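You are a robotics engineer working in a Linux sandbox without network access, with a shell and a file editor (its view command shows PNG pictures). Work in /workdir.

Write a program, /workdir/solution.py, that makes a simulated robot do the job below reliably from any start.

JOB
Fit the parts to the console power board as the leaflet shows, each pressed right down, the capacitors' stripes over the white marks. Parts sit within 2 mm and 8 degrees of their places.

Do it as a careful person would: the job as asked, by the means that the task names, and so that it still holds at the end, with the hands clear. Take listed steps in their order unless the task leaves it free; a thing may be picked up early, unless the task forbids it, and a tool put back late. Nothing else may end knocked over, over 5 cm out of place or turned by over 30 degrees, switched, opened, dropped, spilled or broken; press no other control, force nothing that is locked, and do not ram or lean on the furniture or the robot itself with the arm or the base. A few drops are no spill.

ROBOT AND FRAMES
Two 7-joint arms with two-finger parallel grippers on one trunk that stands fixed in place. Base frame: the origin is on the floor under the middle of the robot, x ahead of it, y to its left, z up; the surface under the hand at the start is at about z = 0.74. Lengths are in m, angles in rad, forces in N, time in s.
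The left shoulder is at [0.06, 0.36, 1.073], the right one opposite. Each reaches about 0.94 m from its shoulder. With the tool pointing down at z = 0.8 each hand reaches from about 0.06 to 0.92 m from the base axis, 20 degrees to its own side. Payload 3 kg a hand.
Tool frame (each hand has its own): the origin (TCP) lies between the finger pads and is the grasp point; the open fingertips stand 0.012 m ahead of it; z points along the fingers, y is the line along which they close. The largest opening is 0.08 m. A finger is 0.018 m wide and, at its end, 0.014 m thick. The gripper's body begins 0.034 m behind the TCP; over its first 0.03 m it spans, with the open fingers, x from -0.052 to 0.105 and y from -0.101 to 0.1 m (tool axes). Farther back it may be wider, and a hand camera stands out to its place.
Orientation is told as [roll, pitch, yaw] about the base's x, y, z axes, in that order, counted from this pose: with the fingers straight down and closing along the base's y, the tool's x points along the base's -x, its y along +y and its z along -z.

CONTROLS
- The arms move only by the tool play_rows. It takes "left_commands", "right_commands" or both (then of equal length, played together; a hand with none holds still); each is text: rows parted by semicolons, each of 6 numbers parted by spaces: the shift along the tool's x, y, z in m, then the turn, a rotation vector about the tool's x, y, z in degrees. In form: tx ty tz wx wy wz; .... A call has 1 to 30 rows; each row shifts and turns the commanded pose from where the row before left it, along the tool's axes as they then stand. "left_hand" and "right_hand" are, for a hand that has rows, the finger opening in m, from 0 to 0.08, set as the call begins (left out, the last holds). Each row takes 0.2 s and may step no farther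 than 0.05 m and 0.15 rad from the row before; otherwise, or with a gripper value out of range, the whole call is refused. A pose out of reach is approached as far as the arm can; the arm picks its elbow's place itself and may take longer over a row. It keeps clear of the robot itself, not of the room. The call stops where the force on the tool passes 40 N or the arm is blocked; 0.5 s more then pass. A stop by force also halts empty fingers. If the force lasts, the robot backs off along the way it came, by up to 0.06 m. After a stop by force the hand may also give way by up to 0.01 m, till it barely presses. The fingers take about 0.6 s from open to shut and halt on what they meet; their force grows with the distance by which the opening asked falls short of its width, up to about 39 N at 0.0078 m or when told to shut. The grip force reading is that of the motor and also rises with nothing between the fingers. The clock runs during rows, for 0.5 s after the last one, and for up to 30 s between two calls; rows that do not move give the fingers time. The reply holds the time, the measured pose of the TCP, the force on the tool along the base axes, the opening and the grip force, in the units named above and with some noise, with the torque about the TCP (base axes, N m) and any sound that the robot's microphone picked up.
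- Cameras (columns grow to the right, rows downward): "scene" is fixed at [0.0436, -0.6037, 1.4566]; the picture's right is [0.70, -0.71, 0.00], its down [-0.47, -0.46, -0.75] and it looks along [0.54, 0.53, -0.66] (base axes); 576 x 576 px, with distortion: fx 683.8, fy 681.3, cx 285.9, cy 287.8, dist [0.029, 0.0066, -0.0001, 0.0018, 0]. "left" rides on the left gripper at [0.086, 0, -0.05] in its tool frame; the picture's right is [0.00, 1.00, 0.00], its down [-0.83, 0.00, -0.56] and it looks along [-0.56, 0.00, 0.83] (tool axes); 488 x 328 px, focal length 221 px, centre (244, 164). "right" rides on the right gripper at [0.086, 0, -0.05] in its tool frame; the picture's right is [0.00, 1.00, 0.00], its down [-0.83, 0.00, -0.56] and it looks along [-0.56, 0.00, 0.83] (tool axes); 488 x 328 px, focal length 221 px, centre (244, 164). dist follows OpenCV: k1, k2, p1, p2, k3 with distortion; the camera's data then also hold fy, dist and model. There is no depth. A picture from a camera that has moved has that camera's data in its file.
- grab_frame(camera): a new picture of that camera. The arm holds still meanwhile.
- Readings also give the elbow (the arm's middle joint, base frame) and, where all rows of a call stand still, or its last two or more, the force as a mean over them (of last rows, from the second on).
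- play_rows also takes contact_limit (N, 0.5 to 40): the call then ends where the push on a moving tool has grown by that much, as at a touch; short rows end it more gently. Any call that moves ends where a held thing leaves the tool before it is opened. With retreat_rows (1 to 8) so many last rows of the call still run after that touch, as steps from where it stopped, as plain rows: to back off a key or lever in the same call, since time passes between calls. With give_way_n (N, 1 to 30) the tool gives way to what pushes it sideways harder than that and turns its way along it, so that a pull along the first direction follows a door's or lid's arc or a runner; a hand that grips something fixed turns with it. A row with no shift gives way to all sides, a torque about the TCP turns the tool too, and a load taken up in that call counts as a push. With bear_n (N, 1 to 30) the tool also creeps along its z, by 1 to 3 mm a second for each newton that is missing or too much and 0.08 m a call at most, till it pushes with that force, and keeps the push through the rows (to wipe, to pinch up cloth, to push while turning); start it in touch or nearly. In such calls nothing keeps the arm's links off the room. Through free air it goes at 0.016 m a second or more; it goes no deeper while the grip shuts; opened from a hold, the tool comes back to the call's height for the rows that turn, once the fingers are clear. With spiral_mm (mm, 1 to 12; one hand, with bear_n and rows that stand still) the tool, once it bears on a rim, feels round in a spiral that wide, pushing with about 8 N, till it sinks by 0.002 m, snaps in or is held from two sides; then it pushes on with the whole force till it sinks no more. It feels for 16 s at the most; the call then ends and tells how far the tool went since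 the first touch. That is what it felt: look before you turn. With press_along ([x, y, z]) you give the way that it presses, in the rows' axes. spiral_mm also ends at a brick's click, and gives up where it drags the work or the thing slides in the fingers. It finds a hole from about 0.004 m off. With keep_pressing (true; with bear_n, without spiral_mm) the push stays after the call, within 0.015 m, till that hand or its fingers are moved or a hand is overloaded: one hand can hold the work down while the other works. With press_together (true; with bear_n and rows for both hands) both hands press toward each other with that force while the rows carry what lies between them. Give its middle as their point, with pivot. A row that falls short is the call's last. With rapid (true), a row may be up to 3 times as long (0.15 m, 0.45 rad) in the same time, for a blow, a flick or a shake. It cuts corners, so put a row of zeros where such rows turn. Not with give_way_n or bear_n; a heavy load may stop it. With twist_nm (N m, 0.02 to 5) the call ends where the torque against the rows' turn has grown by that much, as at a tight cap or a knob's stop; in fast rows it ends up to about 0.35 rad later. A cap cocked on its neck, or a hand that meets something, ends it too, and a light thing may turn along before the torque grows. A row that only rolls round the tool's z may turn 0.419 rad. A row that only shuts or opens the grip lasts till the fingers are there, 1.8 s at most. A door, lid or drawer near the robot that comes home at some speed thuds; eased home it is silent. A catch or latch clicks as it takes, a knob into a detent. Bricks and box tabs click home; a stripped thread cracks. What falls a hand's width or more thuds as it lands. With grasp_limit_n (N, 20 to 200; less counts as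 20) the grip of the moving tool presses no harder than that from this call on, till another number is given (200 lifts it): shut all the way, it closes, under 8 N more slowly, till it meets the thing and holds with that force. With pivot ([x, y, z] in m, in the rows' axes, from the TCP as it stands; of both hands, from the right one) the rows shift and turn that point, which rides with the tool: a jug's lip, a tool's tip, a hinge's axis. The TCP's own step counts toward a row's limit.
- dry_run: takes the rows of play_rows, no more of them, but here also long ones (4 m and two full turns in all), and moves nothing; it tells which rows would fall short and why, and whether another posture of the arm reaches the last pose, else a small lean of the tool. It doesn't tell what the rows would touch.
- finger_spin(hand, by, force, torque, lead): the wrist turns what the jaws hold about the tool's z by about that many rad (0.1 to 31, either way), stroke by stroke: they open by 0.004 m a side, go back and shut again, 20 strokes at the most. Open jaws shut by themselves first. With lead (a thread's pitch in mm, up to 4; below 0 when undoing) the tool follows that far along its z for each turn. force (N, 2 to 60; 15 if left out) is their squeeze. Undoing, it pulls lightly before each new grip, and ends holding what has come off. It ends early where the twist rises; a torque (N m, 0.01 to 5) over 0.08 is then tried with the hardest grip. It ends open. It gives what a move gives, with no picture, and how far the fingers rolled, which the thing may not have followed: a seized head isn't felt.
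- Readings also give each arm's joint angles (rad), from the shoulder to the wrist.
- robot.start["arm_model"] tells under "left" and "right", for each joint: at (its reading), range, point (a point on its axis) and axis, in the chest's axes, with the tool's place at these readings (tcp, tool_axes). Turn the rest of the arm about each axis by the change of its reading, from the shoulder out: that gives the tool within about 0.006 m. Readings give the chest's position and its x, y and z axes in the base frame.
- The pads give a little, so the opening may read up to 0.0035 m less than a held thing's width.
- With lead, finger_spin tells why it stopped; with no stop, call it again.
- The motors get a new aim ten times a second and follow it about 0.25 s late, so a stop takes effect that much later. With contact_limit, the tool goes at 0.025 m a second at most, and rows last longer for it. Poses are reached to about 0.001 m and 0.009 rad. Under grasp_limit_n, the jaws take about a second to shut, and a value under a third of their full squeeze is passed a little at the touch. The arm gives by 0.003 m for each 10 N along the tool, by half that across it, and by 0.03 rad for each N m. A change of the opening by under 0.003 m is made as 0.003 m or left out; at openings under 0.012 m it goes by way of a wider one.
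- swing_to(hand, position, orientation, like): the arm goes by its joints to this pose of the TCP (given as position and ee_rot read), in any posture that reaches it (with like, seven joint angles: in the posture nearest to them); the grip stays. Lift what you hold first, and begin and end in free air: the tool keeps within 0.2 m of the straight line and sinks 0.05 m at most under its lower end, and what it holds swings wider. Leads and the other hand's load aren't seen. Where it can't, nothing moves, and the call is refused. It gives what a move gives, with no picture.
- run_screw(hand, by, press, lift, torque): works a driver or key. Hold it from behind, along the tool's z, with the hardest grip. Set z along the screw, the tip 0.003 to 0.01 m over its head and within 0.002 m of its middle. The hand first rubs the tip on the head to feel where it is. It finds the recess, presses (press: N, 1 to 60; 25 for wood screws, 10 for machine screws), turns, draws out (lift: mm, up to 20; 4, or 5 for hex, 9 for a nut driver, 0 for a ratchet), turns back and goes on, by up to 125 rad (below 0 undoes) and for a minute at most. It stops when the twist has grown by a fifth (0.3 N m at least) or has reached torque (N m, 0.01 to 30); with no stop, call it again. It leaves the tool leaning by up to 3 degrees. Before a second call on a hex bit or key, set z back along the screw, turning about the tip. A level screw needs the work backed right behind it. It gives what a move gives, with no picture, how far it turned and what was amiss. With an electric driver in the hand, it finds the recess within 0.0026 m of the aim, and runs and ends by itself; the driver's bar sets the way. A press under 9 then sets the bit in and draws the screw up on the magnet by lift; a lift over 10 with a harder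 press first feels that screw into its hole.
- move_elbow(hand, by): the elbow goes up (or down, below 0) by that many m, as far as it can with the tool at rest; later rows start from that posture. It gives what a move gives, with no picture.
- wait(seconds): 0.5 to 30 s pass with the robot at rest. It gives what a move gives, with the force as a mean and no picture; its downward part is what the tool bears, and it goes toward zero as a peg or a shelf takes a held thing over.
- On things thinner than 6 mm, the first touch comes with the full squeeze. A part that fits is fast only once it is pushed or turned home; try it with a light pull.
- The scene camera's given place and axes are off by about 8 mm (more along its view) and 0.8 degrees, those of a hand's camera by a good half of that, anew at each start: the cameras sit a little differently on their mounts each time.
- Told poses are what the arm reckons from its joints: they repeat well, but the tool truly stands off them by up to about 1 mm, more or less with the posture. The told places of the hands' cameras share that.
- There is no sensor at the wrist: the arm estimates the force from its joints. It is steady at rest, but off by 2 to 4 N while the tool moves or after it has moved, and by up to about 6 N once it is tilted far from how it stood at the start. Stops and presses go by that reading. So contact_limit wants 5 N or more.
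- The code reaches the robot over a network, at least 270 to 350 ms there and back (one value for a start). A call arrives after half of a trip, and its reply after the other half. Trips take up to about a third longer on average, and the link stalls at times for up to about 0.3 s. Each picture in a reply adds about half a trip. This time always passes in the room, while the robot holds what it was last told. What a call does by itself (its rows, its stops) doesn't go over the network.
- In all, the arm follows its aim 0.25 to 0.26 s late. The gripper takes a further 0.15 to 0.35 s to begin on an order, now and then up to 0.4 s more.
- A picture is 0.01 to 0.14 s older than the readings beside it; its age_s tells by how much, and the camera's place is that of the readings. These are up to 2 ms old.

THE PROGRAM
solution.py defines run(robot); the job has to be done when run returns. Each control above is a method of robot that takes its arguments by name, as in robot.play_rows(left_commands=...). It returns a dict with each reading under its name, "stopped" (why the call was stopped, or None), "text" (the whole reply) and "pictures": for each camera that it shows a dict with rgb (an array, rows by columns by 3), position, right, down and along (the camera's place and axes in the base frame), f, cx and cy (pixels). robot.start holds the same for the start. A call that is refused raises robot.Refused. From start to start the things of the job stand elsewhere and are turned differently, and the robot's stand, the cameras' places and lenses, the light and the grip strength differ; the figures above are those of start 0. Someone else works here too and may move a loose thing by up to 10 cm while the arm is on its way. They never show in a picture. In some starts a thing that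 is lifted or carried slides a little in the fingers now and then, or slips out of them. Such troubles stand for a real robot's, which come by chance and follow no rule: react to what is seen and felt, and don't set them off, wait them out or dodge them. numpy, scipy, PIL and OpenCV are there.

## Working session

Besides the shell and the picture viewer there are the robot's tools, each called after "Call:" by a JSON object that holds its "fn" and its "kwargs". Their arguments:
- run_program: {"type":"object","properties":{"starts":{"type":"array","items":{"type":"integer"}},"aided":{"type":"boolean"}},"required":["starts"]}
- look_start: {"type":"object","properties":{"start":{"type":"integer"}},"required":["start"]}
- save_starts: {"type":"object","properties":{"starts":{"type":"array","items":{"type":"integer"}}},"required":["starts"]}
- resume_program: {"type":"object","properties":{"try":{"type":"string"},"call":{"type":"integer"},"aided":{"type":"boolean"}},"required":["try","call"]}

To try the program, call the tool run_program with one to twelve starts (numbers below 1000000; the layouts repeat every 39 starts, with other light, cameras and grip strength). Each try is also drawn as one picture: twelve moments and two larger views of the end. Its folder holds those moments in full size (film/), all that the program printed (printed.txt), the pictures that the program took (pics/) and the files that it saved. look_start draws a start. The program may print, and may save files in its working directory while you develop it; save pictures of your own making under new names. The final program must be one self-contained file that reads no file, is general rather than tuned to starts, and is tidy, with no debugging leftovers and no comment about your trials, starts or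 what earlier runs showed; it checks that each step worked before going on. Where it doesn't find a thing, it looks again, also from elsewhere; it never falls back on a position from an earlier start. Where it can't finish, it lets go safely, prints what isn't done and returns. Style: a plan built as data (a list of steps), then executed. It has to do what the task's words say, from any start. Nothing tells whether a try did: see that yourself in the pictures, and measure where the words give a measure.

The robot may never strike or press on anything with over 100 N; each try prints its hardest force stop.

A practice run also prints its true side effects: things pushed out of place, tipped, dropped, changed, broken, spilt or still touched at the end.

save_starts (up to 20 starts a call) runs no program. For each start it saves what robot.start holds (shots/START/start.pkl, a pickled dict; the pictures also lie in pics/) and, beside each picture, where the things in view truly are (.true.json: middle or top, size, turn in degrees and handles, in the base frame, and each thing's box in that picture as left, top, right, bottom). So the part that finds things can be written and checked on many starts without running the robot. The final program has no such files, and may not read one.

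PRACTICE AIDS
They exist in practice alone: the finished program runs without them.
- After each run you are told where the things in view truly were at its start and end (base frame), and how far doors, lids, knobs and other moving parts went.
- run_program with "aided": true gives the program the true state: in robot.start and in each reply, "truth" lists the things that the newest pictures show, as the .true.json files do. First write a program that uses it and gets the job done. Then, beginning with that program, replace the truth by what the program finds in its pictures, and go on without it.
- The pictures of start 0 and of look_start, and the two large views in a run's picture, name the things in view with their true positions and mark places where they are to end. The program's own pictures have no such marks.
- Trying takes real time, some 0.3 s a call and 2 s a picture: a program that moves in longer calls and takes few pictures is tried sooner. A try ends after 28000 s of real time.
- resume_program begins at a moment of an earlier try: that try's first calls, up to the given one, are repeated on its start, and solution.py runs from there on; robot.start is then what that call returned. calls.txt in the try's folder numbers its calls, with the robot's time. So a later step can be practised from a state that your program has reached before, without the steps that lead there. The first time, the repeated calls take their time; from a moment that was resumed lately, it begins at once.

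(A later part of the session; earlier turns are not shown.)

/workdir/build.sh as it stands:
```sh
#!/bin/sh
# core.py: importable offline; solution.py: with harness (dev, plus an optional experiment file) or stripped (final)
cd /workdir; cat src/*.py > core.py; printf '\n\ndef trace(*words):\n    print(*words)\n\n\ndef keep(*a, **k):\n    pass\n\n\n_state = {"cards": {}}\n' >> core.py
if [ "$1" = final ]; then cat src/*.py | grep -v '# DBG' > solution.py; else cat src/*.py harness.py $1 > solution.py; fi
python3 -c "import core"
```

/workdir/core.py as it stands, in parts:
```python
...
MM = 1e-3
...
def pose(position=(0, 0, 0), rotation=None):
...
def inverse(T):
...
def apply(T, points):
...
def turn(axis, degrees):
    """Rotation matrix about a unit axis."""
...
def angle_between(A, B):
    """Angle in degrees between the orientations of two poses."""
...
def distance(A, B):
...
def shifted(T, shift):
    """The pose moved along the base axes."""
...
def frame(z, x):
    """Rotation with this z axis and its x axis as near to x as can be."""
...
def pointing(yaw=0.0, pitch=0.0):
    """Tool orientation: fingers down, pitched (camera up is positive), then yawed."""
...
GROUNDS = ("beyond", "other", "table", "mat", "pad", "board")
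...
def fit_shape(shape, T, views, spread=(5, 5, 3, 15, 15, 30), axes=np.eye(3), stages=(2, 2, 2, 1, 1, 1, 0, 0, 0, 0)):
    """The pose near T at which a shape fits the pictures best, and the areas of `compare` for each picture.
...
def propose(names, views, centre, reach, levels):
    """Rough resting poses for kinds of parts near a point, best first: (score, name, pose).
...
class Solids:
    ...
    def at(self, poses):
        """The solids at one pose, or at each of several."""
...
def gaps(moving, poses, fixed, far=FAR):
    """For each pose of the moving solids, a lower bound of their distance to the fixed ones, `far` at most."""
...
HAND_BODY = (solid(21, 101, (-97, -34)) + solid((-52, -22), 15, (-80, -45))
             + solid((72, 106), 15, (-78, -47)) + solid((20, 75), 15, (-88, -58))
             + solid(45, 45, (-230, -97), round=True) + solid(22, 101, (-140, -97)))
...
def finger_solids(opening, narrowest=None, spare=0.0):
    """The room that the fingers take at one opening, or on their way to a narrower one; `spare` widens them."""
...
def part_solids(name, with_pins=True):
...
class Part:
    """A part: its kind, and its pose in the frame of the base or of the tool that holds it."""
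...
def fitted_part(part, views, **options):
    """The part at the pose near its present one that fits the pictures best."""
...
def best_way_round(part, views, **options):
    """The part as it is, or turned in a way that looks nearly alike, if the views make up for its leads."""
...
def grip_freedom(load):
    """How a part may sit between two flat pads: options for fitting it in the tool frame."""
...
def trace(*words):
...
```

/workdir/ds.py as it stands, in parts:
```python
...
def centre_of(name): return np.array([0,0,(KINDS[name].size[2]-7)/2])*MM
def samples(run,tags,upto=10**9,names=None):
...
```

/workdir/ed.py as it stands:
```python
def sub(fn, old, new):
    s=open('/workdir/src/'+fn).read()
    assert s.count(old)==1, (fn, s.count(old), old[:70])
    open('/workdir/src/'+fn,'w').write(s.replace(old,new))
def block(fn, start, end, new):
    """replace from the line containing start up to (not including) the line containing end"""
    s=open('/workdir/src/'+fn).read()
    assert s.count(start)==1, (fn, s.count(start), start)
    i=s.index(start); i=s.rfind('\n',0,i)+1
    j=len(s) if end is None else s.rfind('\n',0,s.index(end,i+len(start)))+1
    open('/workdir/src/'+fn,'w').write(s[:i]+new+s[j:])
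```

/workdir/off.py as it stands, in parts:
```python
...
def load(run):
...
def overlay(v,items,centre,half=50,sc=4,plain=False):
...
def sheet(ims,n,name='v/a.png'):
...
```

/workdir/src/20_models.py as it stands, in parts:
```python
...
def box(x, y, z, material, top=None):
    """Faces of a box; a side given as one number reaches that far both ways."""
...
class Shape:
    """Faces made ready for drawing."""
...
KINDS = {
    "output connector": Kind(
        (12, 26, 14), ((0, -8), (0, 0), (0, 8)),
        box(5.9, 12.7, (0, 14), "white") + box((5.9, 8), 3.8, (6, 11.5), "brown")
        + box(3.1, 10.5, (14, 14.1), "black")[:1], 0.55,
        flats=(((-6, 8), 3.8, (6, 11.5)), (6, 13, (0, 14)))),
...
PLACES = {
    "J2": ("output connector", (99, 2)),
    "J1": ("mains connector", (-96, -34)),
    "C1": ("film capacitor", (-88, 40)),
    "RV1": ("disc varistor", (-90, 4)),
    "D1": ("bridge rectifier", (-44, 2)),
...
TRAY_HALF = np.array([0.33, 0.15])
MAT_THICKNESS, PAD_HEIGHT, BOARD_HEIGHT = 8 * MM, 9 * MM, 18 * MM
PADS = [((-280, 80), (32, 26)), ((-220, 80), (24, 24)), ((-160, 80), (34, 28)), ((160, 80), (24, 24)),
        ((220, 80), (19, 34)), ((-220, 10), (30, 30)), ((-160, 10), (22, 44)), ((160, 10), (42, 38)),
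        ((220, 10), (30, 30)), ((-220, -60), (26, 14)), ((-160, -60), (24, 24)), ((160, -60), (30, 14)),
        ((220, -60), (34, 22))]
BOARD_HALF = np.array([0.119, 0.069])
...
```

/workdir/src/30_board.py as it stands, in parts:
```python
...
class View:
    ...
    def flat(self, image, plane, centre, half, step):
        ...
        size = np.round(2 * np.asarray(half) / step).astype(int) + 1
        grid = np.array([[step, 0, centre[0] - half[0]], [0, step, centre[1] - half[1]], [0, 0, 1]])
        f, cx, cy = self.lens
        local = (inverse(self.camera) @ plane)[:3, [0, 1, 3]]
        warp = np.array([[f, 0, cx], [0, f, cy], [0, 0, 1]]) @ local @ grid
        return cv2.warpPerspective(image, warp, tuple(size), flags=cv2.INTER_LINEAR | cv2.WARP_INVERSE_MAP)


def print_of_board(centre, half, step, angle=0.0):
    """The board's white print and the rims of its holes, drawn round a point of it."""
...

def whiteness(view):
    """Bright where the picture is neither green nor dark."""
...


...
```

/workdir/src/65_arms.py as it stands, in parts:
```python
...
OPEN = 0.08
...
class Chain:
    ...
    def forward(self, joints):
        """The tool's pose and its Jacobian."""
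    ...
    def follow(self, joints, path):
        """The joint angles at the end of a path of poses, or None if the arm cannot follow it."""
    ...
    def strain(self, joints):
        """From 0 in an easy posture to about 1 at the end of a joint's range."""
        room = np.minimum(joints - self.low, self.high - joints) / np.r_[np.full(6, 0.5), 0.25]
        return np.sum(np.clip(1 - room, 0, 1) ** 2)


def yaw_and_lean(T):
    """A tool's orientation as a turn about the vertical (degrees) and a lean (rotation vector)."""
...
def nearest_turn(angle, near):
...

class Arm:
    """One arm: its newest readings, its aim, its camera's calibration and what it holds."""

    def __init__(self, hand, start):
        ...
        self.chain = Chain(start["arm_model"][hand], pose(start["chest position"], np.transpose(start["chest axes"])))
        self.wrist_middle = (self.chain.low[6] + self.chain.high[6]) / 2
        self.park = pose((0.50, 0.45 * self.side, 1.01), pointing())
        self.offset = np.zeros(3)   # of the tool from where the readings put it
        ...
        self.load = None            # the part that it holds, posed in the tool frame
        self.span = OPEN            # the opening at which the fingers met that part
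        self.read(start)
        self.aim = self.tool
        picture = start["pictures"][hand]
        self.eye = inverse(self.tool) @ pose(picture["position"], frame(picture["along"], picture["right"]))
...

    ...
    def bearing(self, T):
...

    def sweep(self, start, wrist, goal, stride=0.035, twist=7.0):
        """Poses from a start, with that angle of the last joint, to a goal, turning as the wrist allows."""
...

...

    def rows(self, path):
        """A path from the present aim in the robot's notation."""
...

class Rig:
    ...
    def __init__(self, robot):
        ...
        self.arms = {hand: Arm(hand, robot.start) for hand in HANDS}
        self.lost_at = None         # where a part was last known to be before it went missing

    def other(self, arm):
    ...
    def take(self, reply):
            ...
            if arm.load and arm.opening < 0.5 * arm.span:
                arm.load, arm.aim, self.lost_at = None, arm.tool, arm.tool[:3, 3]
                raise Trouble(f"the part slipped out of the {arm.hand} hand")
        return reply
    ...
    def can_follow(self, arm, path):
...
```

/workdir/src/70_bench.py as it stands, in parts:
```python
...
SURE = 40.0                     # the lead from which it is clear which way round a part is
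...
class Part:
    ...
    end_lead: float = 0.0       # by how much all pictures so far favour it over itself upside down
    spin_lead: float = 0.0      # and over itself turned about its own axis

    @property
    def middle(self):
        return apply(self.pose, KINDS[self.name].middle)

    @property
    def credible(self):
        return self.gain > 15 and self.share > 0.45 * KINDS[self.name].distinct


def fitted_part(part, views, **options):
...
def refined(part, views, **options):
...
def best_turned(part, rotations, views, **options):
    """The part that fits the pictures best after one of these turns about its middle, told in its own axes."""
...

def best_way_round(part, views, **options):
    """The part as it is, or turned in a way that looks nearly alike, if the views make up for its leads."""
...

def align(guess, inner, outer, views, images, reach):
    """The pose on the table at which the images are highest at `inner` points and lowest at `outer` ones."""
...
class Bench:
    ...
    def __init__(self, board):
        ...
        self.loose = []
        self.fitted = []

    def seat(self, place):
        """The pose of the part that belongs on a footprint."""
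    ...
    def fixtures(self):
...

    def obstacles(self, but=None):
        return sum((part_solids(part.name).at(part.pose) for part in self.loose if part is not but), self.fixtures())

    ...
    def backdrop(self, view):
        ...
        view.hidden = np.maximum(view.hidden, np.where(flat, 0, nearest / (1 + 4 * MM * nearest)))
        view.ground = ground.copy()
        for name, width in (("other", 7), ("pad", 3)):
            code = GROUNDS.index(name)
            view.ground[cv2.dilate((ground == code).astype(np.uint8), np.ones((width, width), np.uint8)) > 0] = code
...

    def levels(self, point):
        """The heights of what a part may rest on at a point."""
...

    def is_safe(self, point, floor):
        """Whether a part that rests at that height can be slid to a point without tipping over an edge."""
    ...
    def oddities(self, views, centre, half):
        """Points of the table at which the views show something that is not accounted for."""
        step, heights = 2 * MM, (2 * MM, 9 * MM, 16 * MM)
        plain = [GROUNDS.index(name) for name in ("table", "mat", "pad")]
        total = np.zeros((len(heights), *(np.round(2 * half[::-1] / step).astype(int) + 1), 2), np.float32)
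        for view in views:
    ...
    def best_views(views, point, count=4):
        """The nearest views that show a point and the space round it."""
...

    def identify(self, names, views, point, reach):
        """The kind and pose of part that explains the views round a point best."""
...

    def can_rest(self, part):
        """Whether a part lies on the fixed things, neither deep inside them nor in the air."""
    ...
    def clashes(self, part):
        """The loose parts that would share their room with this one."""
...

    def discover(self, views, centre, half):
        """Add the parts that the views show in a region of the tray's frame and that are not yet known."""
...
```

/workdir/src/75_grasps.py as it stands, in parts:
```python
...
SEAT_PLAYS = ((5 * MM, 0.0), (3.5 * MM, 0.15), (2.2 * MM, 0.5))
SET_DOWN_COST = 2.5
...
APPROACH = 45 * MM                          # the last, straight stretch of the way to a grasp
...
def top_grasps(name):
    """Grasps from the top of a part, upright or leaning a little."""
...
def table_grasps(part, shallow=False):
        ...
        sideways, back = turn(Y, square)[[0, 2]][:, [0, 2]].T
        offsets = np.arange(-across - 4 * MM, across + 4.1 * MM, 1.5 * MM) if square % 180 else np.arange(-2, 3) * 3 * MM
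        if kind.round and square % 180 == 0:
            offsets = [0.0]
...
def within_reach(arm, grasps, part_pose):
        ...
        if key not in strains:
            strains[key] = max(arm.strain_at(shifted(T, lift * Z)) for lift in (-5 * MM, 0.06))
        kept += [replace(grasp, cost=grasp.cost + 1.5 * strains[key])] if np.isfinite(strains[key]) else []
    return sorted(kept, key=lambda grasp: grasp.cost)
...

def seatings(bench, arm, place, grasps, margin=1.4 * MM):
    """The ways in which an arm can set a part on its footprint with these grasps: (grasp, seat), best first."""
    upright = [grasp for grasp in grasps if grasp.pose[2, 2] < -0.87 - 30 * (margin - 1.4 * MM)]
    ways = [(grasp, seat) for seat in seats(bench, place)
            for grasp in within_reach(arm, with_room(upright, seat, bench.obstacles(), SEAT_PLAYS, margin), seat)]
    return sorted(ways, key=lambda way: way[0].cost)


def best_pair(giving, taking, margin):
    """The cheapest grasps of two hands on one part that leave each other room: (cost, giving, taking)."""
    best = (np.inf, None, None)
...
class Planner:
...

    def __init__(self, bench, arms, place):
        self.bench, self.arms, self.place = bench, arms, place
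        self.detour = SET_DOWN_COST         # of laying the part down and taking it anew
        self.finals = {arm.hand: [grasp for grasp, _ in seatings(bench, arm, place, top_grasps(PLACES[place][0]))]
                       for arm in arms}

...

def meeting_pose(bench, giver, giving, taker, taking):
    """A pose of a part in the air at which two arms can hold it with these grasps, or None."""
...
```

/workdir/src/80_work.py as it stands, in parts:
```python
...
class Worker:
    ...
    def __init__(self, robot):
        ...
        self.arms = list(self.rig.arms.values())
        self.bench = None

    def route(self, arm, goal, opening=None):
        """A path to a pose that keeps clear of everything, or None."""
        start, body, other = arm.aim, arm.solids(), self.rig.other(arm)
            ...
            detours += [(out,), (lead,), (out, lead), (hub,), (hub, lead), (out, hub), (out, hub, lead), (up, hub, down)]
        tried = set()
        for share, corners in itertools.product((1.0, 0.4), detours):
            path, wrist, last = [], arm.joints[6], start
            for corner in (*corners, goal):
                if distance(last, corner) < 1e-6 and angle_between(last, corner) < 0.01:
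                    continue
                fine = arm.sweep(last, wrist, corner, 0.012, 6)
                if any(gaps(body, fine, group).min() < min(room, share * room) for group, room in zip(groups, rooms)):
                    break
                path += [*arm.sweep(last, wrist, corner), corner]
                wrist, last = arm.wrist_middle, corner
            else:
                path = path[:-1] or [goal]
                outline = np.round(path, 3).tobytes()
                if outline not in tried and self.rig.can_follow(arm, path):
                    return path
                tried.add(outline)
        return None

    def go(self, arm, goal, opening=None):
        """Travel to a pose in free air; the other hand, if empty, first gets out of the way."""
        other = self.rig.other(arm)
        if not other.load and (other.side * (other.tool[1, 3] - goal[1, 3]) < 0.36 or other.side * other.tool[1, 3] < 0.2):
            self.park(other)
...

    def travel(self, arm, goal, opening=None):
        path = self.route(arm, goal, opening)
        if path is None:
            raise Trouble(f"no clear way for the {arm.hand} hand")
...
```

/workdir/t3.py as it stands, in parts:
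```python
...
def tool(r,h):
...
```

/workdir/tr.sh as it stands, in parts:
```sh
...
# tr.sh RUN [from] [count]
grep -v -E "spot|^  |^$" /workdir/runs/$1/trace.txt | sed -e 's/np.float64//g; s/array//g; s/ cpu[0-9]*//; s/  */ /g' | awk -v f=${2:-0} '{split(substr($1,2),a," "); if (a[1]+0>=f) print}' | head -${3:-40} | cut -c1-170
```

```bash
cd /workdir; cat > t40.py <<'E'
# t40.py TAG DIM RUN:calls ... : overlays of refits (plain, before, after)
from ds import *
core.trace=lambda *a:None
tag=sys.argv[1]; dim=float(sys.argv[2]); ims=[]
for a in sys.argv[3:]:
    run,calls=a.split(':'); calls=[int(c) for c in calls.split(',')]
    for tag,call,V,th,t in samples(run,[tag]):
        if call not in calls: continue
        b=th['before']
        for v in V: v.dim=dim
        o=grip_freedom(b) if tag in('measure','slide') else {}
        q=fitted_part(Part(b.name,b.pose),V,**o); p=best_way_round(q,V,**o)
        print(run,call,b.name,round(q.merit),round(p.merit),round(p.end_lead),p.spin_lead, t and ((apply(p.pose,centre_of(p.name))-t['local'])*1e3,t['tilt'],t['yaw']))
        for v in V[:2]:
            sh=KINDS[p.name].shape
            ims+=[overlay(v,[],p.middle,60,2,True),overlay(v,[(sh,q.pose)],p.middle,60,2),overlay(v,[(sh,p.pose)],p.middle,60,2)]
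            cv2.putText(ims[-3],str(call),(3,14),0,0.5,(0,255,255))
sheet(ims,6)
E
python3 t40.py measure 0.6 014_start3:1247,1267,1369,1383 014_start2:620
```

```text
014_start3 1247 large capacitor 468 471 236 54.08245015787389 (array([-2.11, -1.44, -1.64]), 46, -80.0)
014_start3 1267 large capacitor -5 344 373 205.5641332981295 (array([ -0.31,  -0.38, -11.62]), 50, 87.0)
014_start3 1369 large capacitor 133 483 164 237.7619569469458 (array([ -0.34,   0.99, -10.47]), 51, 119.0)
014_start3 1383 large capacitor 417 568 139 54.185159110404584 (array([-1.54, -0.55, -1.92]), 90, -1.0)
014_start2 620 small capacitor 250 307 128 26.86060791390389 (array([2.47, 0.92, 1.93]), 27, -153.0)
```

View /workdir/v/a.png

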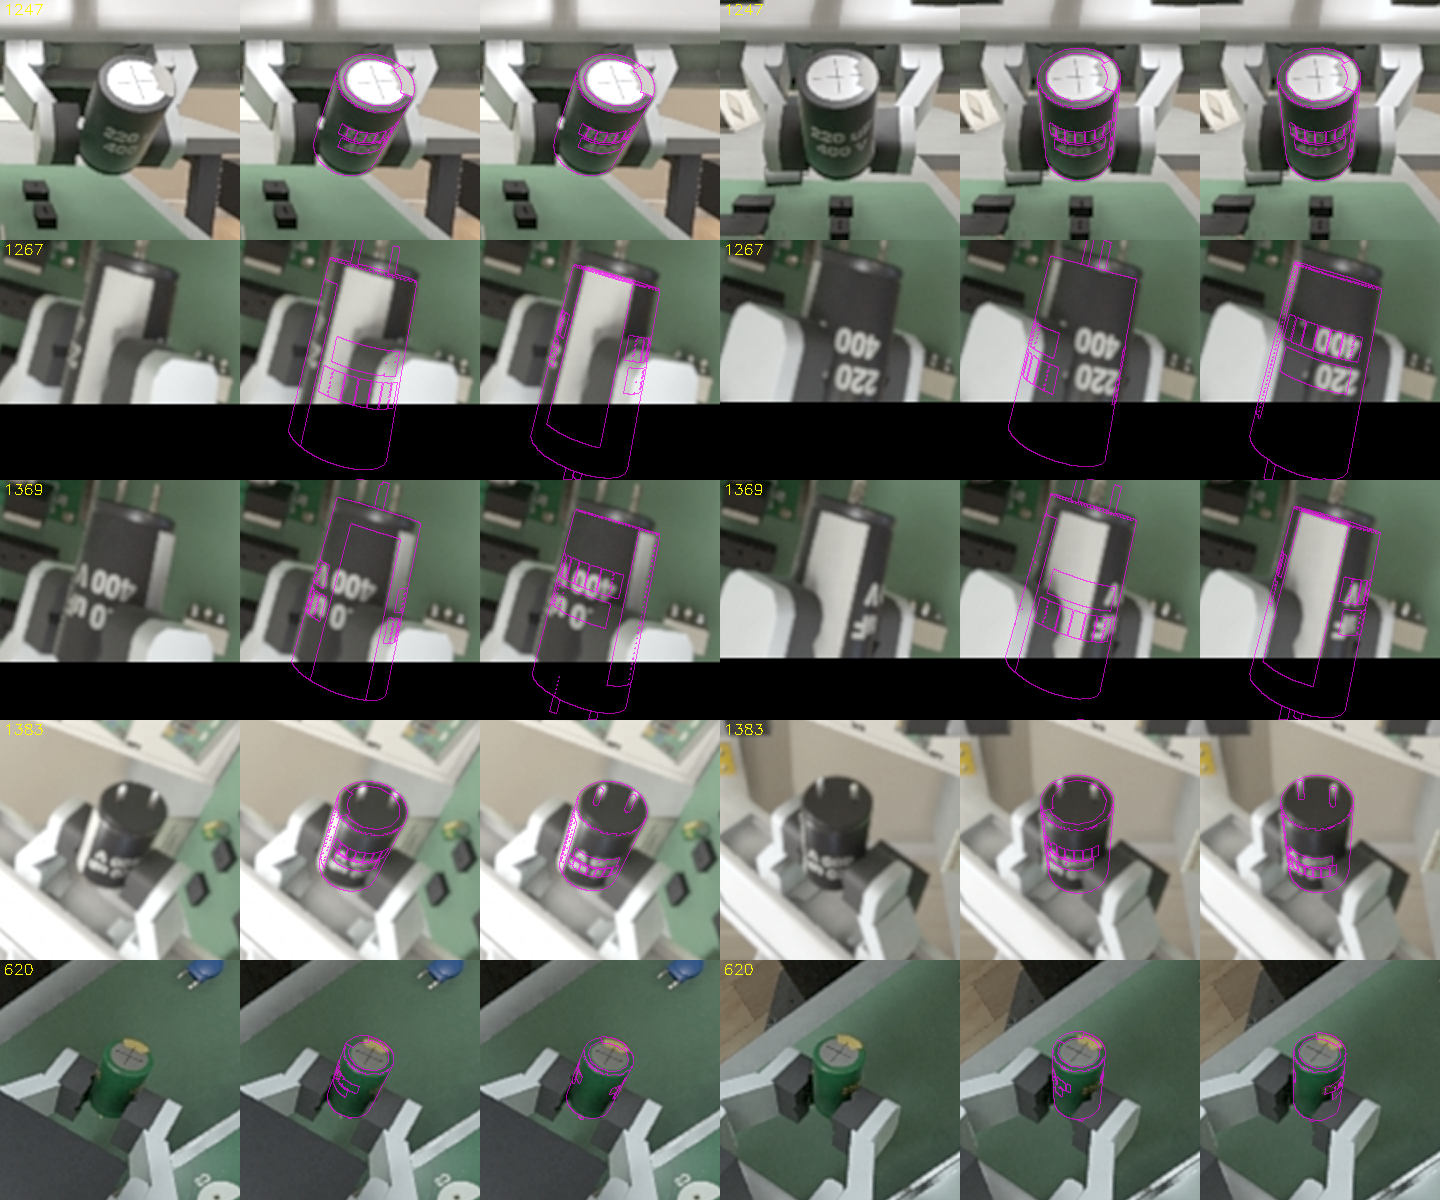

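```bash
cd /workdir; python3 - <<'E'
from ed import *
block('70_bench.py','def best_way_round(','def align(','''def best_spun(part, views, **options):
    """The part as it is, or turned about its own axis if the views make up for its lead."""
    kind = KINDS[part.name]
    if kind.either_way:
        return replace(part, spin_lead=np.inf)
    if kind.round:
        part = best_turned(part, [turn(Z, angle) for angle in range(-30, 31, 10)], views, **options)
    rival = best_turned(part, [turn(Z, angle) for angle in (range(60, 301, 15) if kind.round else [180])], views, **options)
    lead = part.merit - rival.merit + min(part.spin_lead, 2 * SURE)
    trace("    spin", round(part.merit), round(rival.merit), round(angle_between(part.pose, rival.pose)), "had", round(part.spin_lead), "now", round(lead))  # DBG
    return replace(part if lead > 0 else rival, spin_lead=abs(lead))


def best_way_round(part, views, **options):
    """The part as it is, or turned in one of the ways that look nearly alike if the views make up for its leads."""
    part = best_spun(part, views, **options)
    flips = [turn(Z, angle) @ turn(X, 180) for angle in range(0, 360, 20 if KINDS[part.name].round else 180)]
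    rival = best_turned(part, flips, views, **options)
    lead = part.merit - rival.merit + min(part.end_lead, 2 * SURE)
    trace("    ends", round(part.merit), round(rival.merit), "had", round(part.end_lead), "now", round(lead))  # DBG
    if lead > 0:
        return replace(part, end_lead=lead)
    return best_spun(replace(rival, end_lead=-lead, spin_lead=0.0), views, **options)


''')
E
./build.sh; python3 t39.py measure 0.6 014_start3 | cut -c1-400 | tail -4;  python3 t39.py slide 0.35 | cut -c1-400
```

```text
transistor heat sink 2 err med [0.2 0.8 0.8] before [0.4 0.3 0.4] t 0.4
      0.35/129/424 0.61/384/1083
large capacitor 8 err med [0.3 0.5 1.8] before [2.2 0.6 1.1] t 1.3
      0.33/236/54(3:1247 0d 3.0mm) 0.40/82/198(3:1267 180d 11.5mm) 0.40/6/215(3:1271 180d 10.8mm) 0.36/374/524(3:1274 74d 0.3mm) 0.37/214/19 0.28/119/247(3:1369 77d 1.6mm) 0.38/139/91(3:1383 180d 2.6mm) 0.40/254/358
output connector 3 err med [0.3 0.7 0.2] before [1.7 1.  0.8] t 0.1
      0.56/34/0 0.53/31/2(2:130 180d 0.9mm) 0.57/31/2(9:120 180d 0.5mm)
mains connector 3 err med [1.3 0.1 0.3] before [1.  0.2 0.7] t 0.1
      0.32/10/44(2:199 180d 5.8mm) 0.40/21/5 0.46/31/42
disc varistor 4 err med [2.8 0.2 1.3] before [1.8 0.3 1.4] t 0.1
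      0.31/41/inf(2:360 0d 3.3mm) 0.33/35/inf(2:373 0d 2.9mm) 0.29/30/inf(2:438 0d 2.6mm) 0.53/13/inf(9:421 0d 4.5mm)
bridge rectifier 2 err med [3.6 2.8 0.8] before [0.8 2.1 0.6] t 0.1
      0.39/50/22 -0.23/32/20(3:546 180d 7.4mm)
copper choke 2 err med [2.  0.4 2.1] before [0.3 0.4 2.1] t 0.2
      0.47/189/inf(2:544 0d 3.6mm) 0.46/120/inf
transformer 3 err med [1.  0.4 0.8] before [1.  1.6 2.3] t 0.3
      0.58/291/38 0.51/148/16 0.52/146/13
small capacitor 12 err med [2.7 0.3 2.1] before [1.2 0.3 1.6] t 0.4
      0.35/84/22(2:647 0d 5.4mm) 0.37/83/27(2:660 1d 4.6mm) 0.39/73/20(2:816 0d 5.2mm) 0.27/77/8(2:901 1d 3.8mm) 0.27/83/9(2:914 2d 3.6mm) 0.46/104/123 0.47/90/126 0.44/88/121 0.50/109/100(3:978 0d 2.7mm) 0.54/125/89(3:1012 1d 3.4mm) 0.58/126/98(3:1064 1d 3.7mm) 0.57/127/85(3:1142 2d 3.5mm)
large capacitor 4 err med [2.5 0.4 1.4] before [1.  0.3 0.3] t 0.5
      0.53/128/46(2:1193 0d 2.9mm) 0.54/133/39(2:1206 1d 3.1mm) 0.38/79/32(3:1300 1d 3.6mm) 0.37/121/127
transistor heat sink 1 err med [3.1 1.6 2.7] before [1.  1.8 2.2] t 0.2
      0.44/49/335(3:1199 0d 4.4mm)
```

```bash
cd /workdir; cat t18.py; sed -e 's/np.float64//g; s/array//g; s/ cpu[0-9]*//; s/  */ /g' runs/014_start9/trace.txt | awk '{split(substr($1,2),a," "); if (a[1]+0>=415 && a[1]+0<=470) print}' | grep -v -E "mark|ways|upside" | cut -c1-170 | head -30; python3 t18.py 014_start9 420 432 433 434 435 436
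```

```text
from off import *
log=readlog(sys.argv[1])
for c in map(int,sys.argv[2:]):
    n,a,r=log[c]
    print(c,n,{k:(v if len(str(v))<40 else str(v).count(';')+1) for k,v in a.items()})
    if 'left_position' in r:
        for h in HANDS: print('   ',h,np.array(r[h+'_position'])*1e3,np.degrees(r[h+'_ee_rot']).round(),np.array(r[h+'_joint angles']),'elbow',np.array(r[h+'_elbow']),'F',r[h+'_contact_force'],r[h+'_opening'])
[415 717s] measure [-0.14 -0.77 0.13] [-0.59 -0.17 -2.24] 74 0.53 0.21
[421 730s] slide 7.2 [-2.34 -1.52 4.63] [-0.14 -1.18 0.01] 0.5
[421 730s] TROUBLE the part has slid in the fingers
[429 745s] measure [-0.19 -0.24 0.11] [-0.18 0.07 0.07] 68 0.48 0.05
[430 745s] dry: (row 18: joint 2, 7 at its end (1 is at the shoulder); short by 0.001 m and 0.192 rad; another posture of the arm reaches the last pose)
[431 745s] dry: (row 18: joint 2, 7 at its end (1 is at the shoulder); short by 0.002 m and 0.157 rad; another posture of the arm reaches the last pose)
[434 758s] TROUBLE the left arm fell short of its goal
[444 777s] measure [-0.15 -0.3 0.07] [ 0.17 -0.11 0.21] 62 0.43 -0.11
[445 777s] dry: (row 18: joint 2, 7 at its end (1 is at the shoulder); short by 0.001 m and 0.175 rad; another posture of the arm reaches the last pose)
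[446 777s] dry: (row 18: joint 2, 7 at its end (1 is at the shoulder); short by 0.002 m and 0.157 rad; another posture of the arm reaches the last pose)
[447 777s] dry: (row 19: joint 2, 7 at its end (1 is at the shoulder); short by 0.002 m and 0.175 rad; another posture of the arm reaches the last pose)
[448 777s] dry: (row 19: joint 2, 7 at its end (1 is at the shoulder); short by 0.002 m and 0.157 rad; another posture of the arm reaches the last pose)
[449 777s] dry: (row 20: joint 2, 7 at its end (1 is at the shoulder); short by 0.003 m and 0.192 rad; another posture of the arm reaches the last pose)
[452 788s] TROUBLE the left arm fell short of its goal
[462 806s] measure [-0.11 -1.29 0.07] [-0.27 -0.29 -0.04] 56 0.41 -0.15
[463 806s] dry: (row 18: joint 2, 7 at its end (1 is at the shoulder); short by 0.001 m and 0.175 rad; another posture of the arm reaches the last pose)
[464 806s] dry: (row 18: joint 2, 7 at its end (1 is at the shoulder); short by 0.002 m and 0.157 rad; another posture of the arm reaches the last pose)
[465 806s] dry: (row 19: joint 2, 7 at its end (1 is at the shoulder); short by 0.002 m and 0.175 rad; another posture of the arm reaches the last pose)
[466 806s] dry: (row 19: joint 2, 7 at its end (1 is at the shoulder); short by 0.002 m and 0.157 rad; another posture of the arm reaches the last pose)
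[467 806s] dry: (row 20: joint 2, 7 at its end (1 is at the shoulder); short by 0.003 m and 0.192 rad; another posture of the arm reaches the last pose)
[470 817s] TROUBLE the left arm fell short of its goal
420 play_rows {'left_commands': 6}
    left [469.3  99.4 819. ] [  -0.    1. -180.] [ 0.4   0.31  0.14  2.45 -0.15  0.37 -2.46] elbow [0.21 0.28 1.35] F [-0.6, -2.3, -0.8] 0.0162
    right [ 500.2 -449.9 1010.4] [-0.  0.  0.] [ 0.07 -0.22 -0.27  2.48 -0.08  0.89 -0.14] elbow [ 0.07 -0.38  1.4 ] F [1.6, 2.8, -1.0] 0.0801
432 dry_run {'left_commands': 20}
433 play_rows {'left_commands': 30}
    left [375.6  22.5 891.9] [  46.  -22. -160.] [ 0.17  0.06  0.53  2.61  1.81  0.62 -3.6 ] elbow [0.14 0.3  1.38] F [-0.7, -2.9, -1.2] 0.0162
    right [396.4 -76.1 864.4] [ 18.  50. -67.] [ 0.52  0.12 -0.01  2.63  1.74  0.77  0.24] elbow [ 0.16 -0.3   1.38] F [0.3, 1.2, -0.5] 0.0801
434 play_rows {'left_commands': 11}
    left [374.1  21.5 886.8] [ 49.  13. 170.] [ 2.33  1.72 -1.43  2.77  2.61  1.96 -3.65] elbow [-0.09  0.08  1.02] F [0.0, -3.3, -1.5] 0.016
    right [396.4 -76.  864.4] [ 18.  50. -67.] [ 0.52  0.12 -0.01  2.63  1.74  0.77  0.24] elbow [ 0.16 -0.3   1.38] F [2.8, 1.9, -1.3] 0.0801
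435 dry_run {'right_commands': 14}
436 play_rows {'right_commands': 15, 'right_hand': 0.08}
    left [374.4  21.7 886.3] [ 49.  12. 170.] [ 2.33  1.72 -1.43  2.77  2.6   1.96 -3.65] elbow [-0.09  0.08  1.02] F [-1.1, -2.3, -1.8] 0.016
    right [ 500.3 -450.5 1011. ] [-0.  0.  0.] [ 0.1  -0.23 -0.29  2.48 -0.09  0.88 -0.14] elbow [ 0.07 -0.38  1.4 ] F [-0.2, 2.4, -1.2] 0.0801
```

```bash
cd /workdir; python3 - <<'E'
from ed import *
# ---- bench
sub('70_bench.py','''    spin_lead: float = 0.0      # and over itself turned about its own axis
''','''    spin_lead: float = 0.0      # and over itself turned about its own axis
    planted: bool = False       # it stands with its pins in the holes of a pad
''')
sub('70_bench.py','''    @property
    def credible(self):
        return self.gain > 15 and self.share > 0.45 * KINDS[self.name].distinct
''','''    @property
    def credible(self):
        return self.gain > 15 and self.share > 0.45 * KINDS[self.name].distinct

    @property
    def standing(self):
        """How it compares with other explanations of the same spot; a part is likely to stand on its own pad."""
        return 1.3 * self.gain + 10 if self.planted else self.gain
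''')
block('70_bench.py','    def identify(self','    def can_rest(','''    def planted(self, names, views, point, reach):
        """The parts, each in its likeliest turn, that could stand with their pins in a pad near a point."""
        parts = []
        for (middle, size), name in itertools.product(PADS, names):
            kind, top = KINDS[name], self.tray @ pose(np.array([*middle, 9]) * MM)
            yaws = [yaw for yaw in range(0, 180 if kind.either_way else 360, 90)
                    if np.allclose(np.roll(size, yaw // 90), np.add(kind.size[:2], 8), atol=0.5)]
            if yaws and np.linalg.norm((top[:3, 3] - point)[:2]) < reach + 5 * MM:
                on_pad = Shape(kind.faces + box(kind.size[0] / 2 + 4, kind.size[1] / 2 + 4, (-9, 0), "black"))
                poses = [fit_shape(on_pad, top @ pose(rotation=turn(Z, yaw)), views, (3, 3, 0.1, 0.1, 0.1, 0.3),
                                   stages=(1.5, 1, 0.5, 0))[0] for yaw in yaws]
                *rivals, best = sorted((fitted_part(Part(name, T), views, stages=()) for T in poses), key=lambda part: part.merit)
                lead = best.merit - rivals[-1].merit if rivals else np.inf
                parts.append(replace(best, end_lead=np.inf, spin_lead=lead, planted=True))
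        return parts

    def identify(self, names, views, point, reach):
        """The kind and pose of part that explains the views round a point best, or None."""
        fixed = self.fixtures()
        proposals = [Part(name, T) for _, name, T in propose(names, views, point[:2], reach, self.levels(point, reach))
                     if gaps(part_solids(name, False), T, fixed)[0] > -7 * MM]
        kinds = list(dict.fromkeys(part.name for part in proposals))
        tries = [part for kind, count in zip(kinds, (3, 2, 2, 1) if len(kinds) > 1 else (5,))
                 for part in [part for part in proposals if part.name == kind][:count]]
        rough = sorted((fitted_part(part, views, stages=(1.5, 1.5, 1, 0.5, 0)) for part in tries), key=lambda part: -part.gain)
        found = [part for part in (refined(part, views) for part in rough[:2]) if self.can_rest(part)]
        return max(found + self.planted(names, views, point, reach), key=lambda part: part.standing, default=None)

''')
block('70_bench.py','    def levels(self','    def is_safe(','''    def levels(self, point, reach):
        """The heights of what a part may rest on within reach of a point."""
        spot = apply(inverse(self.tray), point)[:2]
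        inside_mat = min(TRAY_HALF - np.abs(spot))
        inside_board = min(BOARD_HALF - np.abs(apply(inverse(self.board), point)[:2]))
        inside_pad = max(min(np.array(size) * MM / 2 - np.abs(spot - np.array(middle) * MM)) for middle, size in PADS)
        choices = ((-MAT_THICKNESS, inside_mat < reach), (0.0, inside_mat > -reach and inside_board < reach),
                   (PAD_HEIGHT, inside_pad > -reach / 2), (BOARD_HEIGHT, inside_board > -reach))
        return [self.tray[2, 3] + height for height, possible in choices if possible]

''')
block('70_bench.py','    def discover(self',None,'''    def admit(self, part):
        """Count a part among the loose ones, unless it is doubtful or another explains its place better."""
        if part and part.credible and all(part.standing > rival.standing for rival in self.clashes(part)):
            self.loose = [other for other in self.loose if other not in self.clashes(part)] + [part]

    def discover(self, views, centre, half):
        """Add the parts that the views show in a region of the tray's frame and that are not yet known."""
        for spot in self.oddities(views, np.asarray(centre), np.asarray(half)):
            near = self.best_views(views, spot)
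            if near and all(np.linalg.norm((part.middle - spot)[:2]) > 16 * MM for part in self.loose):
                part = self.identify(self.wanted(), near, spot, 12 * MM)
                trace("  spot", spot * 1e3, len(near), part and (part.name, part.middle * 1e3, round(part.gain), round(part.share, 2), part.planted))  # DBG
                self.admit(part)

    def comb(self, name, views, centre, half):
        """Try one kind of part all over a region of the tray's frame, also where it would not stand out."""
        found, pitch = [], 0.06
        counts = np.ceil(2 * np.asarray(half) / pitch)
        for offset in itertools.product(*(np.arange(count) - (count - 1) / 2 for count in counts)):
            spot = apply(self.tray, (*(centre + pitch * np.array(offset)), BOARD_HEIGHT + 8 * MM))
            near = self.best_views(views, spot)
            part = self.identify([name], near, spot, pitch / 2) if len(near) > 1 else None
            if part and part.credible and not self.clashes(part) and not self.is_refuted(part):
                found.append(part)
                trace("  combed", part.middle * 1e3, round(part.gain), round(part.share, 2))  # DBG
        self.admit(max(found, key=lambda part: part.gain, default=None))

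    def is_refuted(self, part):
        return any(name == part.name and np.linalg.norm(point - part.middle) < 12 * MM for name, point in self.refuted)

    def review(self, views, target):
        """Check the parts round a target against new, close views; return the target as it now lies, or None."""
        point = target.middle
        self.loose = [part for part in self.loose if part is not target]
        for part in list(self.loose):
            near = self.best_views(views, part.middle)
            if near and np.linalg.norm(part.middle - point) < 0.08:
                fresh = fitted_part(part, near, stages=(1, 0.5, 0) if len(near) > 1 and not part.planted else ())
                self.loose.remove(part)
                self.loose += [fresh] if fresh.credible or (part.planted and fresh.gain > 0) else []
        near = self.best_views(views, point)
        if len(near) > 1:
            kept = fitted_part(Part(target.name, target.pose), near)
            options = [kept if self.can_rest(kept) else None, self.identify(self.wanted(), near, point, 7 * MM)]
            self.admit(max(filter(None, options), key=lambda part: part.standing, default=None))
        self.discover(views, apply(inverse(self.tray), point)[:2], (0.09, 0.09))
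        for part in self.candidates(target.name):
            near = self.best_views(views, part.middle)
            if np.linalg.norm(part.middle - point) < 25 * MM and len(near) > 1:
                self.loose.remove(part)
                if not part.planted:
                    part = best_way_round(refined(Part(part.name, part.pose), near), near)
                trace("  review", part.name, part.middle * 1e3, part.pose[2, :3], round(part.gain), round(part.share, 2), part.planted, round(min(part.spin_lead, 999)))  # DBG
                self.loose.append(part)
                return part
        self.refuted.append((target.name, point))
        return None

    def candidates(self, name):
        """The loose parts of a kind, the most convincing first, and no more than there can be."""
        parts = sorted((part for part in self.loose if part.name == name), key=lambda part: -part.share)
        return parts[:sum(kind == name and place not in self.fitted for place, (kind, _) in PLACES.items())]

    def wanted(self):
        """The kinds of the parts that are not yet fitted."""
        return list(dict.fromkeys(kind for place, (kind, _) in PLACES.items() if place not in self.fitted))
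''')
sub('70_bench.py','''        self.fitted = []
''','''        self.fitted = []
        self.refuted = []           # kinds and points of parts that a closer look did not bear out
''')
# the board's print is a known white on the board
sub('70_bench.py','''        view.ground = ground.copy()
''','''        view.ground = ground.copy()
        view.ground[(ground == GROUNDS.index("board")) & (print_in_view(view, self.board) > 40)] = GROUNDS.index("other")
''')
sub('30_board.py','''        grid = np.array([[step, 0, centre[0] - half[0]], [0, step, centre[1] - half[1]], [0, 0, 1]])
        f, cx, cy = self.lens
        local = (inverse(self.camera) @ plane)[:3, [0, 1, 3]]
        warp = np.array([[f, 0, cx], [0, f, cy], [0, 0, 1]]) @ local @ grid
        return cv2.warpPerspective(image, warp, tuple(size), flags=cv2.INTER_LINEAR | cv2.WARP_INVERSE_MAP)
''','''        warp = self.warp(plane, np.subtract(centre, half), step)
        return cv2.warpPerspective(image, warp, tuple(size), flags=cv2.INTER_LINEAR | cv2.WARP_INVERSE_MAP)

    def warp(self, plane, corner, step):
        """The homography from a grid on the z = 0 plane of a pose to the picture."""
        f, cx, cy = self.lens
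        grid = np.array([[step, 0, corner[0]], [0, step, corner[1]], [0, 0, 1]])
        return np.array([[f, 0, cx], [0, f, cy], [0, 0, 1]]) @ (inverse(self.camera) @ plane)[:3, [0, 1, 3]] @ grid
''')
sub('30_board.py','''def whiteness(view):''','''def print_in_view(view, board, step=0.5 * MM):
    """Where a picture shows the board's print, drawn a little too wide."""
    image = cv2.warpPerspective(print_of_board(np.zeros(2), BOARD_HALF, step), view.warp(board, -BOARD_HALF, step),
                                view.rgb.shape[1::-1])
    return cv2.dilate(image, np.ones((2, 2), np.uint8))


def whiteness(view):''')
sub('70_bench.py','''        plain = [GROUNDS.index(name) for name in ("table", "mat", "pad")]
''','''        plain = [GROUNDS.index(name) for name in ("table", "mat", "pad")]
''')
E
./build.sh; cat t7.py | head -40; ls t*.py | xargs grep -l take_stock
```

```text
from off import *
import dataclasses
ims=[]
for run in ('005_start1','005_start16','007_start10'):
    L=load(run); board,m,S=calib(L)
    for h in HANDS:
        V=[v for t,v,r in L if t=='board' and v.hand==h]
        if not V: continue
        out=[]
        for v in V:
            w=dataclasses.replace(v,cache={'hidden':np.zeros(v.rgb.shape[:2],np.float32)})
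            t0=time.time()
            T,g=fit_shape(finger_shape(v.opening),v.tool,[w],spread=(3,3,3,.01,.01,.01),stages=(2,2,1,1,0,0,0))
            out.append(np.r_[to_vector(inverse(v.tool)@T)[:3]*1e3,g[0,0]/g[0,1],v.opening*1e3])
        out=np.array(out); print(run,h,to_vector(m[h])*[1e3,1e3,1e3,57.3,57.3,57.3],np.median(out,0),out.std(0),round(time.time()-t0,2))
        for s in (1,-1):
            c=apply(T,[0,s*0.05,-0.005])
            ims+= [overlay(v,[(finger_shape(v.opening),T)],c,half=50,sc=4)]
sheet(ims,5)
t33.py
```

```bash
cd /workdir; python3 - <<'E'
from ed import *
block('65_arms.py','    def sweep(self','    def rows(self','''    def ways_round(self, joints, start, goal):
        """The turns about the vertical by which the tool can get to a goal, easiest first: (strain, degrees, joints)."""
        short, ways = nearest_turn(yaw_and_lean(goal)[0] - yaw_and_lean(start)[0], 0), []
        for yaw in (short, short - np.copysign(360, short)):
            wrist = joints[6] + self.side * np.radians(yaw - self.bearing(goal) + self.bearing(start))
            if self.chain.low[6] - 0.8 < wrist < self.chain.high[6] + 0.8:
                end = self.chain.follow(joints, sweep(start, goal, yaw, 0.12, 25))
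                ways += [] if end is None else [(self.chain.strain(end), yaw, end)]
        return sorted(ways, key=lambda way: way[0] + 0.0005 * abs(way[1]))

    def strain_at(self, goal):
        """How awkward a pose is for this arm; infinite if it is out of reach or too far on the other's side."""
        across = -self.side * apply(goal, -0.1 * Z)[1]
        if across > 0.22:
            return np.inf
        joints = self.rest.copy()
        joints[0] -= self.side * np.radians(self.bearing(goal) - self.bearing(self.park))
        ways = self.ways_round(joints, self.chain.forward(joints)[0], goal)
        return ways[0][0] + 2 * max(0.0, across) if ways else np.inf

    def bad_luck(self, goal):
        """How often something went wrong at about this pose."""
        return sum(distance(T, goal) < 0.075 and angle_between(T, goal) < 11 for T in self.mishaps)

''')
sub('65_arms.py','''        self.wrist_middle = (self.chain.low[6] + self.chain.high[6]) / 2
''','')
sub('65_arms.py','''        self.span = OPEN            # the opening at which the fingers met that part
''','''        self.span = OPEN            # the opening at which the fingers met that part
        self.misses = 0             # moves that went wrong since it took that part
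        self.mishaps = []           # poses at which a move went wrong
''')
sub('65_arms.py','''class Arm:''','''def sweep(start, goal, yaw, stride=0.035, twist=7.0):
    """Poses along the straight way to a goal on which the tool turns by that many degrees about the vertical."""
    (first, lean), (_, last_lean) = yaw_and_lean(start), yaw_and_lean(goal)
    turning = np.hypot(yaw, np.degrees(np.linalg.norm(last_lean - lean)))
    count = int(max(1, np.ceil(distance(start, goal) / stride), np.ceil(turning / twist)))
    return [pose(start[:3, 3] + share * (goal[:3, 3] - start[:3, 3]),
                 cv2.Rodrigues(lean + share * (last_lean - lean))[0] @ pointing(first + share * yaw))
            for share in np.arange(1, count + 1) / count]


class Arm:''')
sub('65_arms.py','''        return np.sum(np.clip(1 - room, 0, 1) ** 2)''','''        return np.sum(np.clip(1 - room, 0, 1) ** 2) + max(0.0, abs(joints[2]) - 0.8)''')
sub('65_arms.py','''        self.lost_at = None         # where a part was last known to be before it went missing
''','''        self.missing = None         # the name of a part that went missing, and where it was last known to be
''')
sub('65_arms.py','''                arm.load, arm.aim, self.lost_at = None, arm.tool, arm.tool[:3, 3]
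''','''                self.missing = arm.load.name, arm.tool[:3, 3]
                arm.load, arm.aim = None, arm.tool
''')

# ---- grasps
sub('75_grasps.py','''            strains[key] = max(arm.strain_at(shifted(T, lift * Z)) for lift in (-5 * MM, 0.06))
''','''            strains[key] = max(arm.strain_at(shifted(T, lift * Z)) for lift in (-5 * MM, 0.06)) + 0.5 * arm.bad_luck(T)
''')
sub('75_grasps.py','''        offsets = np.arange(-across - 4 * MM, across + 4.1 * MM, 1.5 * MM) if square % 180 else np.arange(-2, 3) * 3 * MM
''','''        beyond = across + (1 if shallow else 4) * MM
        offsets = np.arange(-beyond, beyond + 0.1 * MM, 1.5 * MM) if square % 180 else np.arange(-2, 3) * 3 * MM
''')
block('75_grasps.py','def seatings(','def best_pair(','''def seatings(bench, arm, place, grasps, margin=1.4 * MM):
    """The ways in which an arm can set a part on its footprint with these grasps: (grasp, seat), best first."""
    upright = [grasp for grasp in grasps if grasp.pose[2, 2] < -0.87 + 30 * (1.4 * MM - margin)]
    obstacles = bench.obstacles(*bench.candidates(PLACES[place][0]))
    ways = [(grasp, seat) for seat in seats(bench, place)
            for grasp in within_reach(arm, with_room(upright, seat, obstacles, SEAT_PLAYS, margin), seat)]
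    return sorted(ways, key=lambda way: way[0].cost)


''')
sub('70_bench.py','''    def obstacles(self, but=None):
        return sum((part_solids(part.name).at(part.pose) for part in self.loose if part is not but), self.fixtures())''',
'''    def obstacles(self, *but):
        return sum((part_solids(part.name).at(part.pose) for part in self.loose if part not in but), self.fixtures())''')
sub('75_grasps.py','''    def __init__(self, bench, arms, place):
        self.bench, self.arms, self.place = bench, arms, place
        self.detour = SET_DOWN_COST         # of laying the part down and taking it anew
''','''    def __init__(self, bench, arms, place, detour):
        self.bench, self.arms, self.place = bench, arms, place
        self.name = PLACES[place][0]
        self.detour = detour                # the cost of laying the part down and taking it anew
''')
sub('75_grasps.py','''[grasp for grasp, _ in seatings(bench, arm, place, top_grasps(PLACES[place][0]))]
                       for arm in arms}''','''[grasp for grasp, _ in seatings(bench, arm, place, top_grasps(self.name))] for arm in arms}''')
block('75_grasps.py','def meeting_pose(',None,'''def handling_spots(bench, name):
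    """Points of the mat over which to handle a part, with their costs; what can roll is safest among the pads."""
    rolls = name == "disc varistor" or KINDS[name].round
    spots = [((0.0, -0.06), 1.0 if rolls else 0.0)]
    spots += [((u, v), cost) for u in (-0.185, 0.185) for v, cost in ((0.04, 0.25 - 0.25 * rolls), (-0.02, 0.3))]
    points = [(apply(bench.tray, (*spot, 0)), cost) for spot, cost in spots]
    return sorted(((point, cost + abs(point[1])) for point, cost in points), key=lambda item: item[1])


def meeting_pose(bench, giver, giving, taker, taking):
    """A pose of a part in the air at which two arms can hold it with these grasps, or None."""
    inward, outward = giving.pose[:3, 2], taking.pose[:3, 2]
    across, down = outward - inward, outward + inward
    ups = [-down] if np.linalg.norm(down) > 0.7 else [turn(across / np.linalg.norm(across), angle) @ taking.pose[:3, 0]
                                                      for angle in range(0, 360, 45)]
    tilts = sorted(itertools.product((0, 20, -20), (0, -25, 15), (0, 25, -25)), key=lambda tilt: np.abs(tilt).sum())
    heights = np.array([0.07, 0.085, 0.10, 0.12, 0.15, 0.18])
    stops = [(arm, grasp.pose @ pose(-back * Z)) for arm, grasp in ((giver, giving), (taker, taking)) for back in (0, APPROACH)]
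    hands = (HAND_BODY + finger_solids(taking.opening)).at([stop for _, stop in stops])
    obstacles, best = bench.obstacles(), (np.inf, None)
    for (spot, risk), (roll, pitch, swing), up in itertools.product(handling_spots(bench, giver.load.name), tilts, ups):
        penalty = risk + 0.004 * (abs(roll) + abs(pitch) + abs(swing))
        if penalty >= best[0]:
            continue
        rotation = turn(Z, swing) @ turn(Y, pitch) @ turn(X, roll) @ frame(giver.side * Y, Z) @ frame(across, up).T
        poses = [pose(spot + height * Z - rotation @ taking.pose[:3, 3], rotation) for height in heights]
        wrists = heights - heights[0] - spot[2] + min(apply(poses[0] @ stop, -0.21 * Z)[2] for _, stop in stops)
        costs = penalty + 7 * (heights - heights[0]) + 3 * np.maximum(0.0, 0.23 - wrists)
        costs[(wrists < 0.17) | (gaps(hands, poses, obstacles) < 15 * MM)] = np.inf
        cost, T = costs.min(), poses[np.argmin(costs)]
        for arm, stop in stops:
            cost += 0.5 * arm.strain_at(T @ stop) + 0.2 * arm.bad_luck(T @ stop) if cost < best[0] else np.inf
        best = min(best, (cost, T), key=lambda option: option[0])
    return best[1]


def resting_pitches(load):
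    """Pitches of the tool at which a held part would rest on the table: on its side, or on pins that stand wide."""
    axis = load.pose[:3, 2]
    sides = [sign * np.cross(Y, axis) for sign in (1, -1)]
    sides += [-axis] if np.ptp(KINDS[load.name].pins, axis=0).min() > 12 else []
    return sorted((np.degrees(np.arctan2(-x, z)) for x, _, z in sides if z > -0.2), key=abs)
''')
sub('75_grasps.py','''-0.87 + 30 * (1.4 * MM - margin)]''','''-0.87 + 30 * (1.4 * MM - margin)]''')

# ---- worker
block('80_work.py','        tried = set()','    def go(self','''        tried = set()
        for share, corners in itertools.product((1.0, 0.4), detours):
            path, joints, last = [], arm.joints, start
            for corner in (*corners, goal):
                if distance(last, corner) < 1e-6 and angle_between(last, corner) < 0.01:
                    continue
                for _, yaw, joints in arm.ways_round(joints, last, corner):
                    fine = sweep(last, corner, yaw, 0.012, 6)
                    if all(gaps(body, fine, group).min() >= min(room, share * room) for group, room in zip(groups, rooms)):
                        path += [*sweep(last, corner, yaw), corner]
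                        last = corner
                        break
                else:
                    break
            else:
                path = path[:-1] or [goal]
                outline = np.round(path, 3).tobytes()
                if outline not in tried and self.rig.can_follow(arm, path):
                    return path
                tried.add(outline)
        return None

''')
sub('80_work.py','''        self.bench = None

''','''        self.bench = None
        self.errand = None          # the arm that travelled last, and its goal

''')
sub('80_work.py','''    def travel(self, arm, goal, opening=None):
''','''    def travel(self, arm, goal, opening=None):
        self.errand = arm, goal
''')
E
```

```text
(no output)
```

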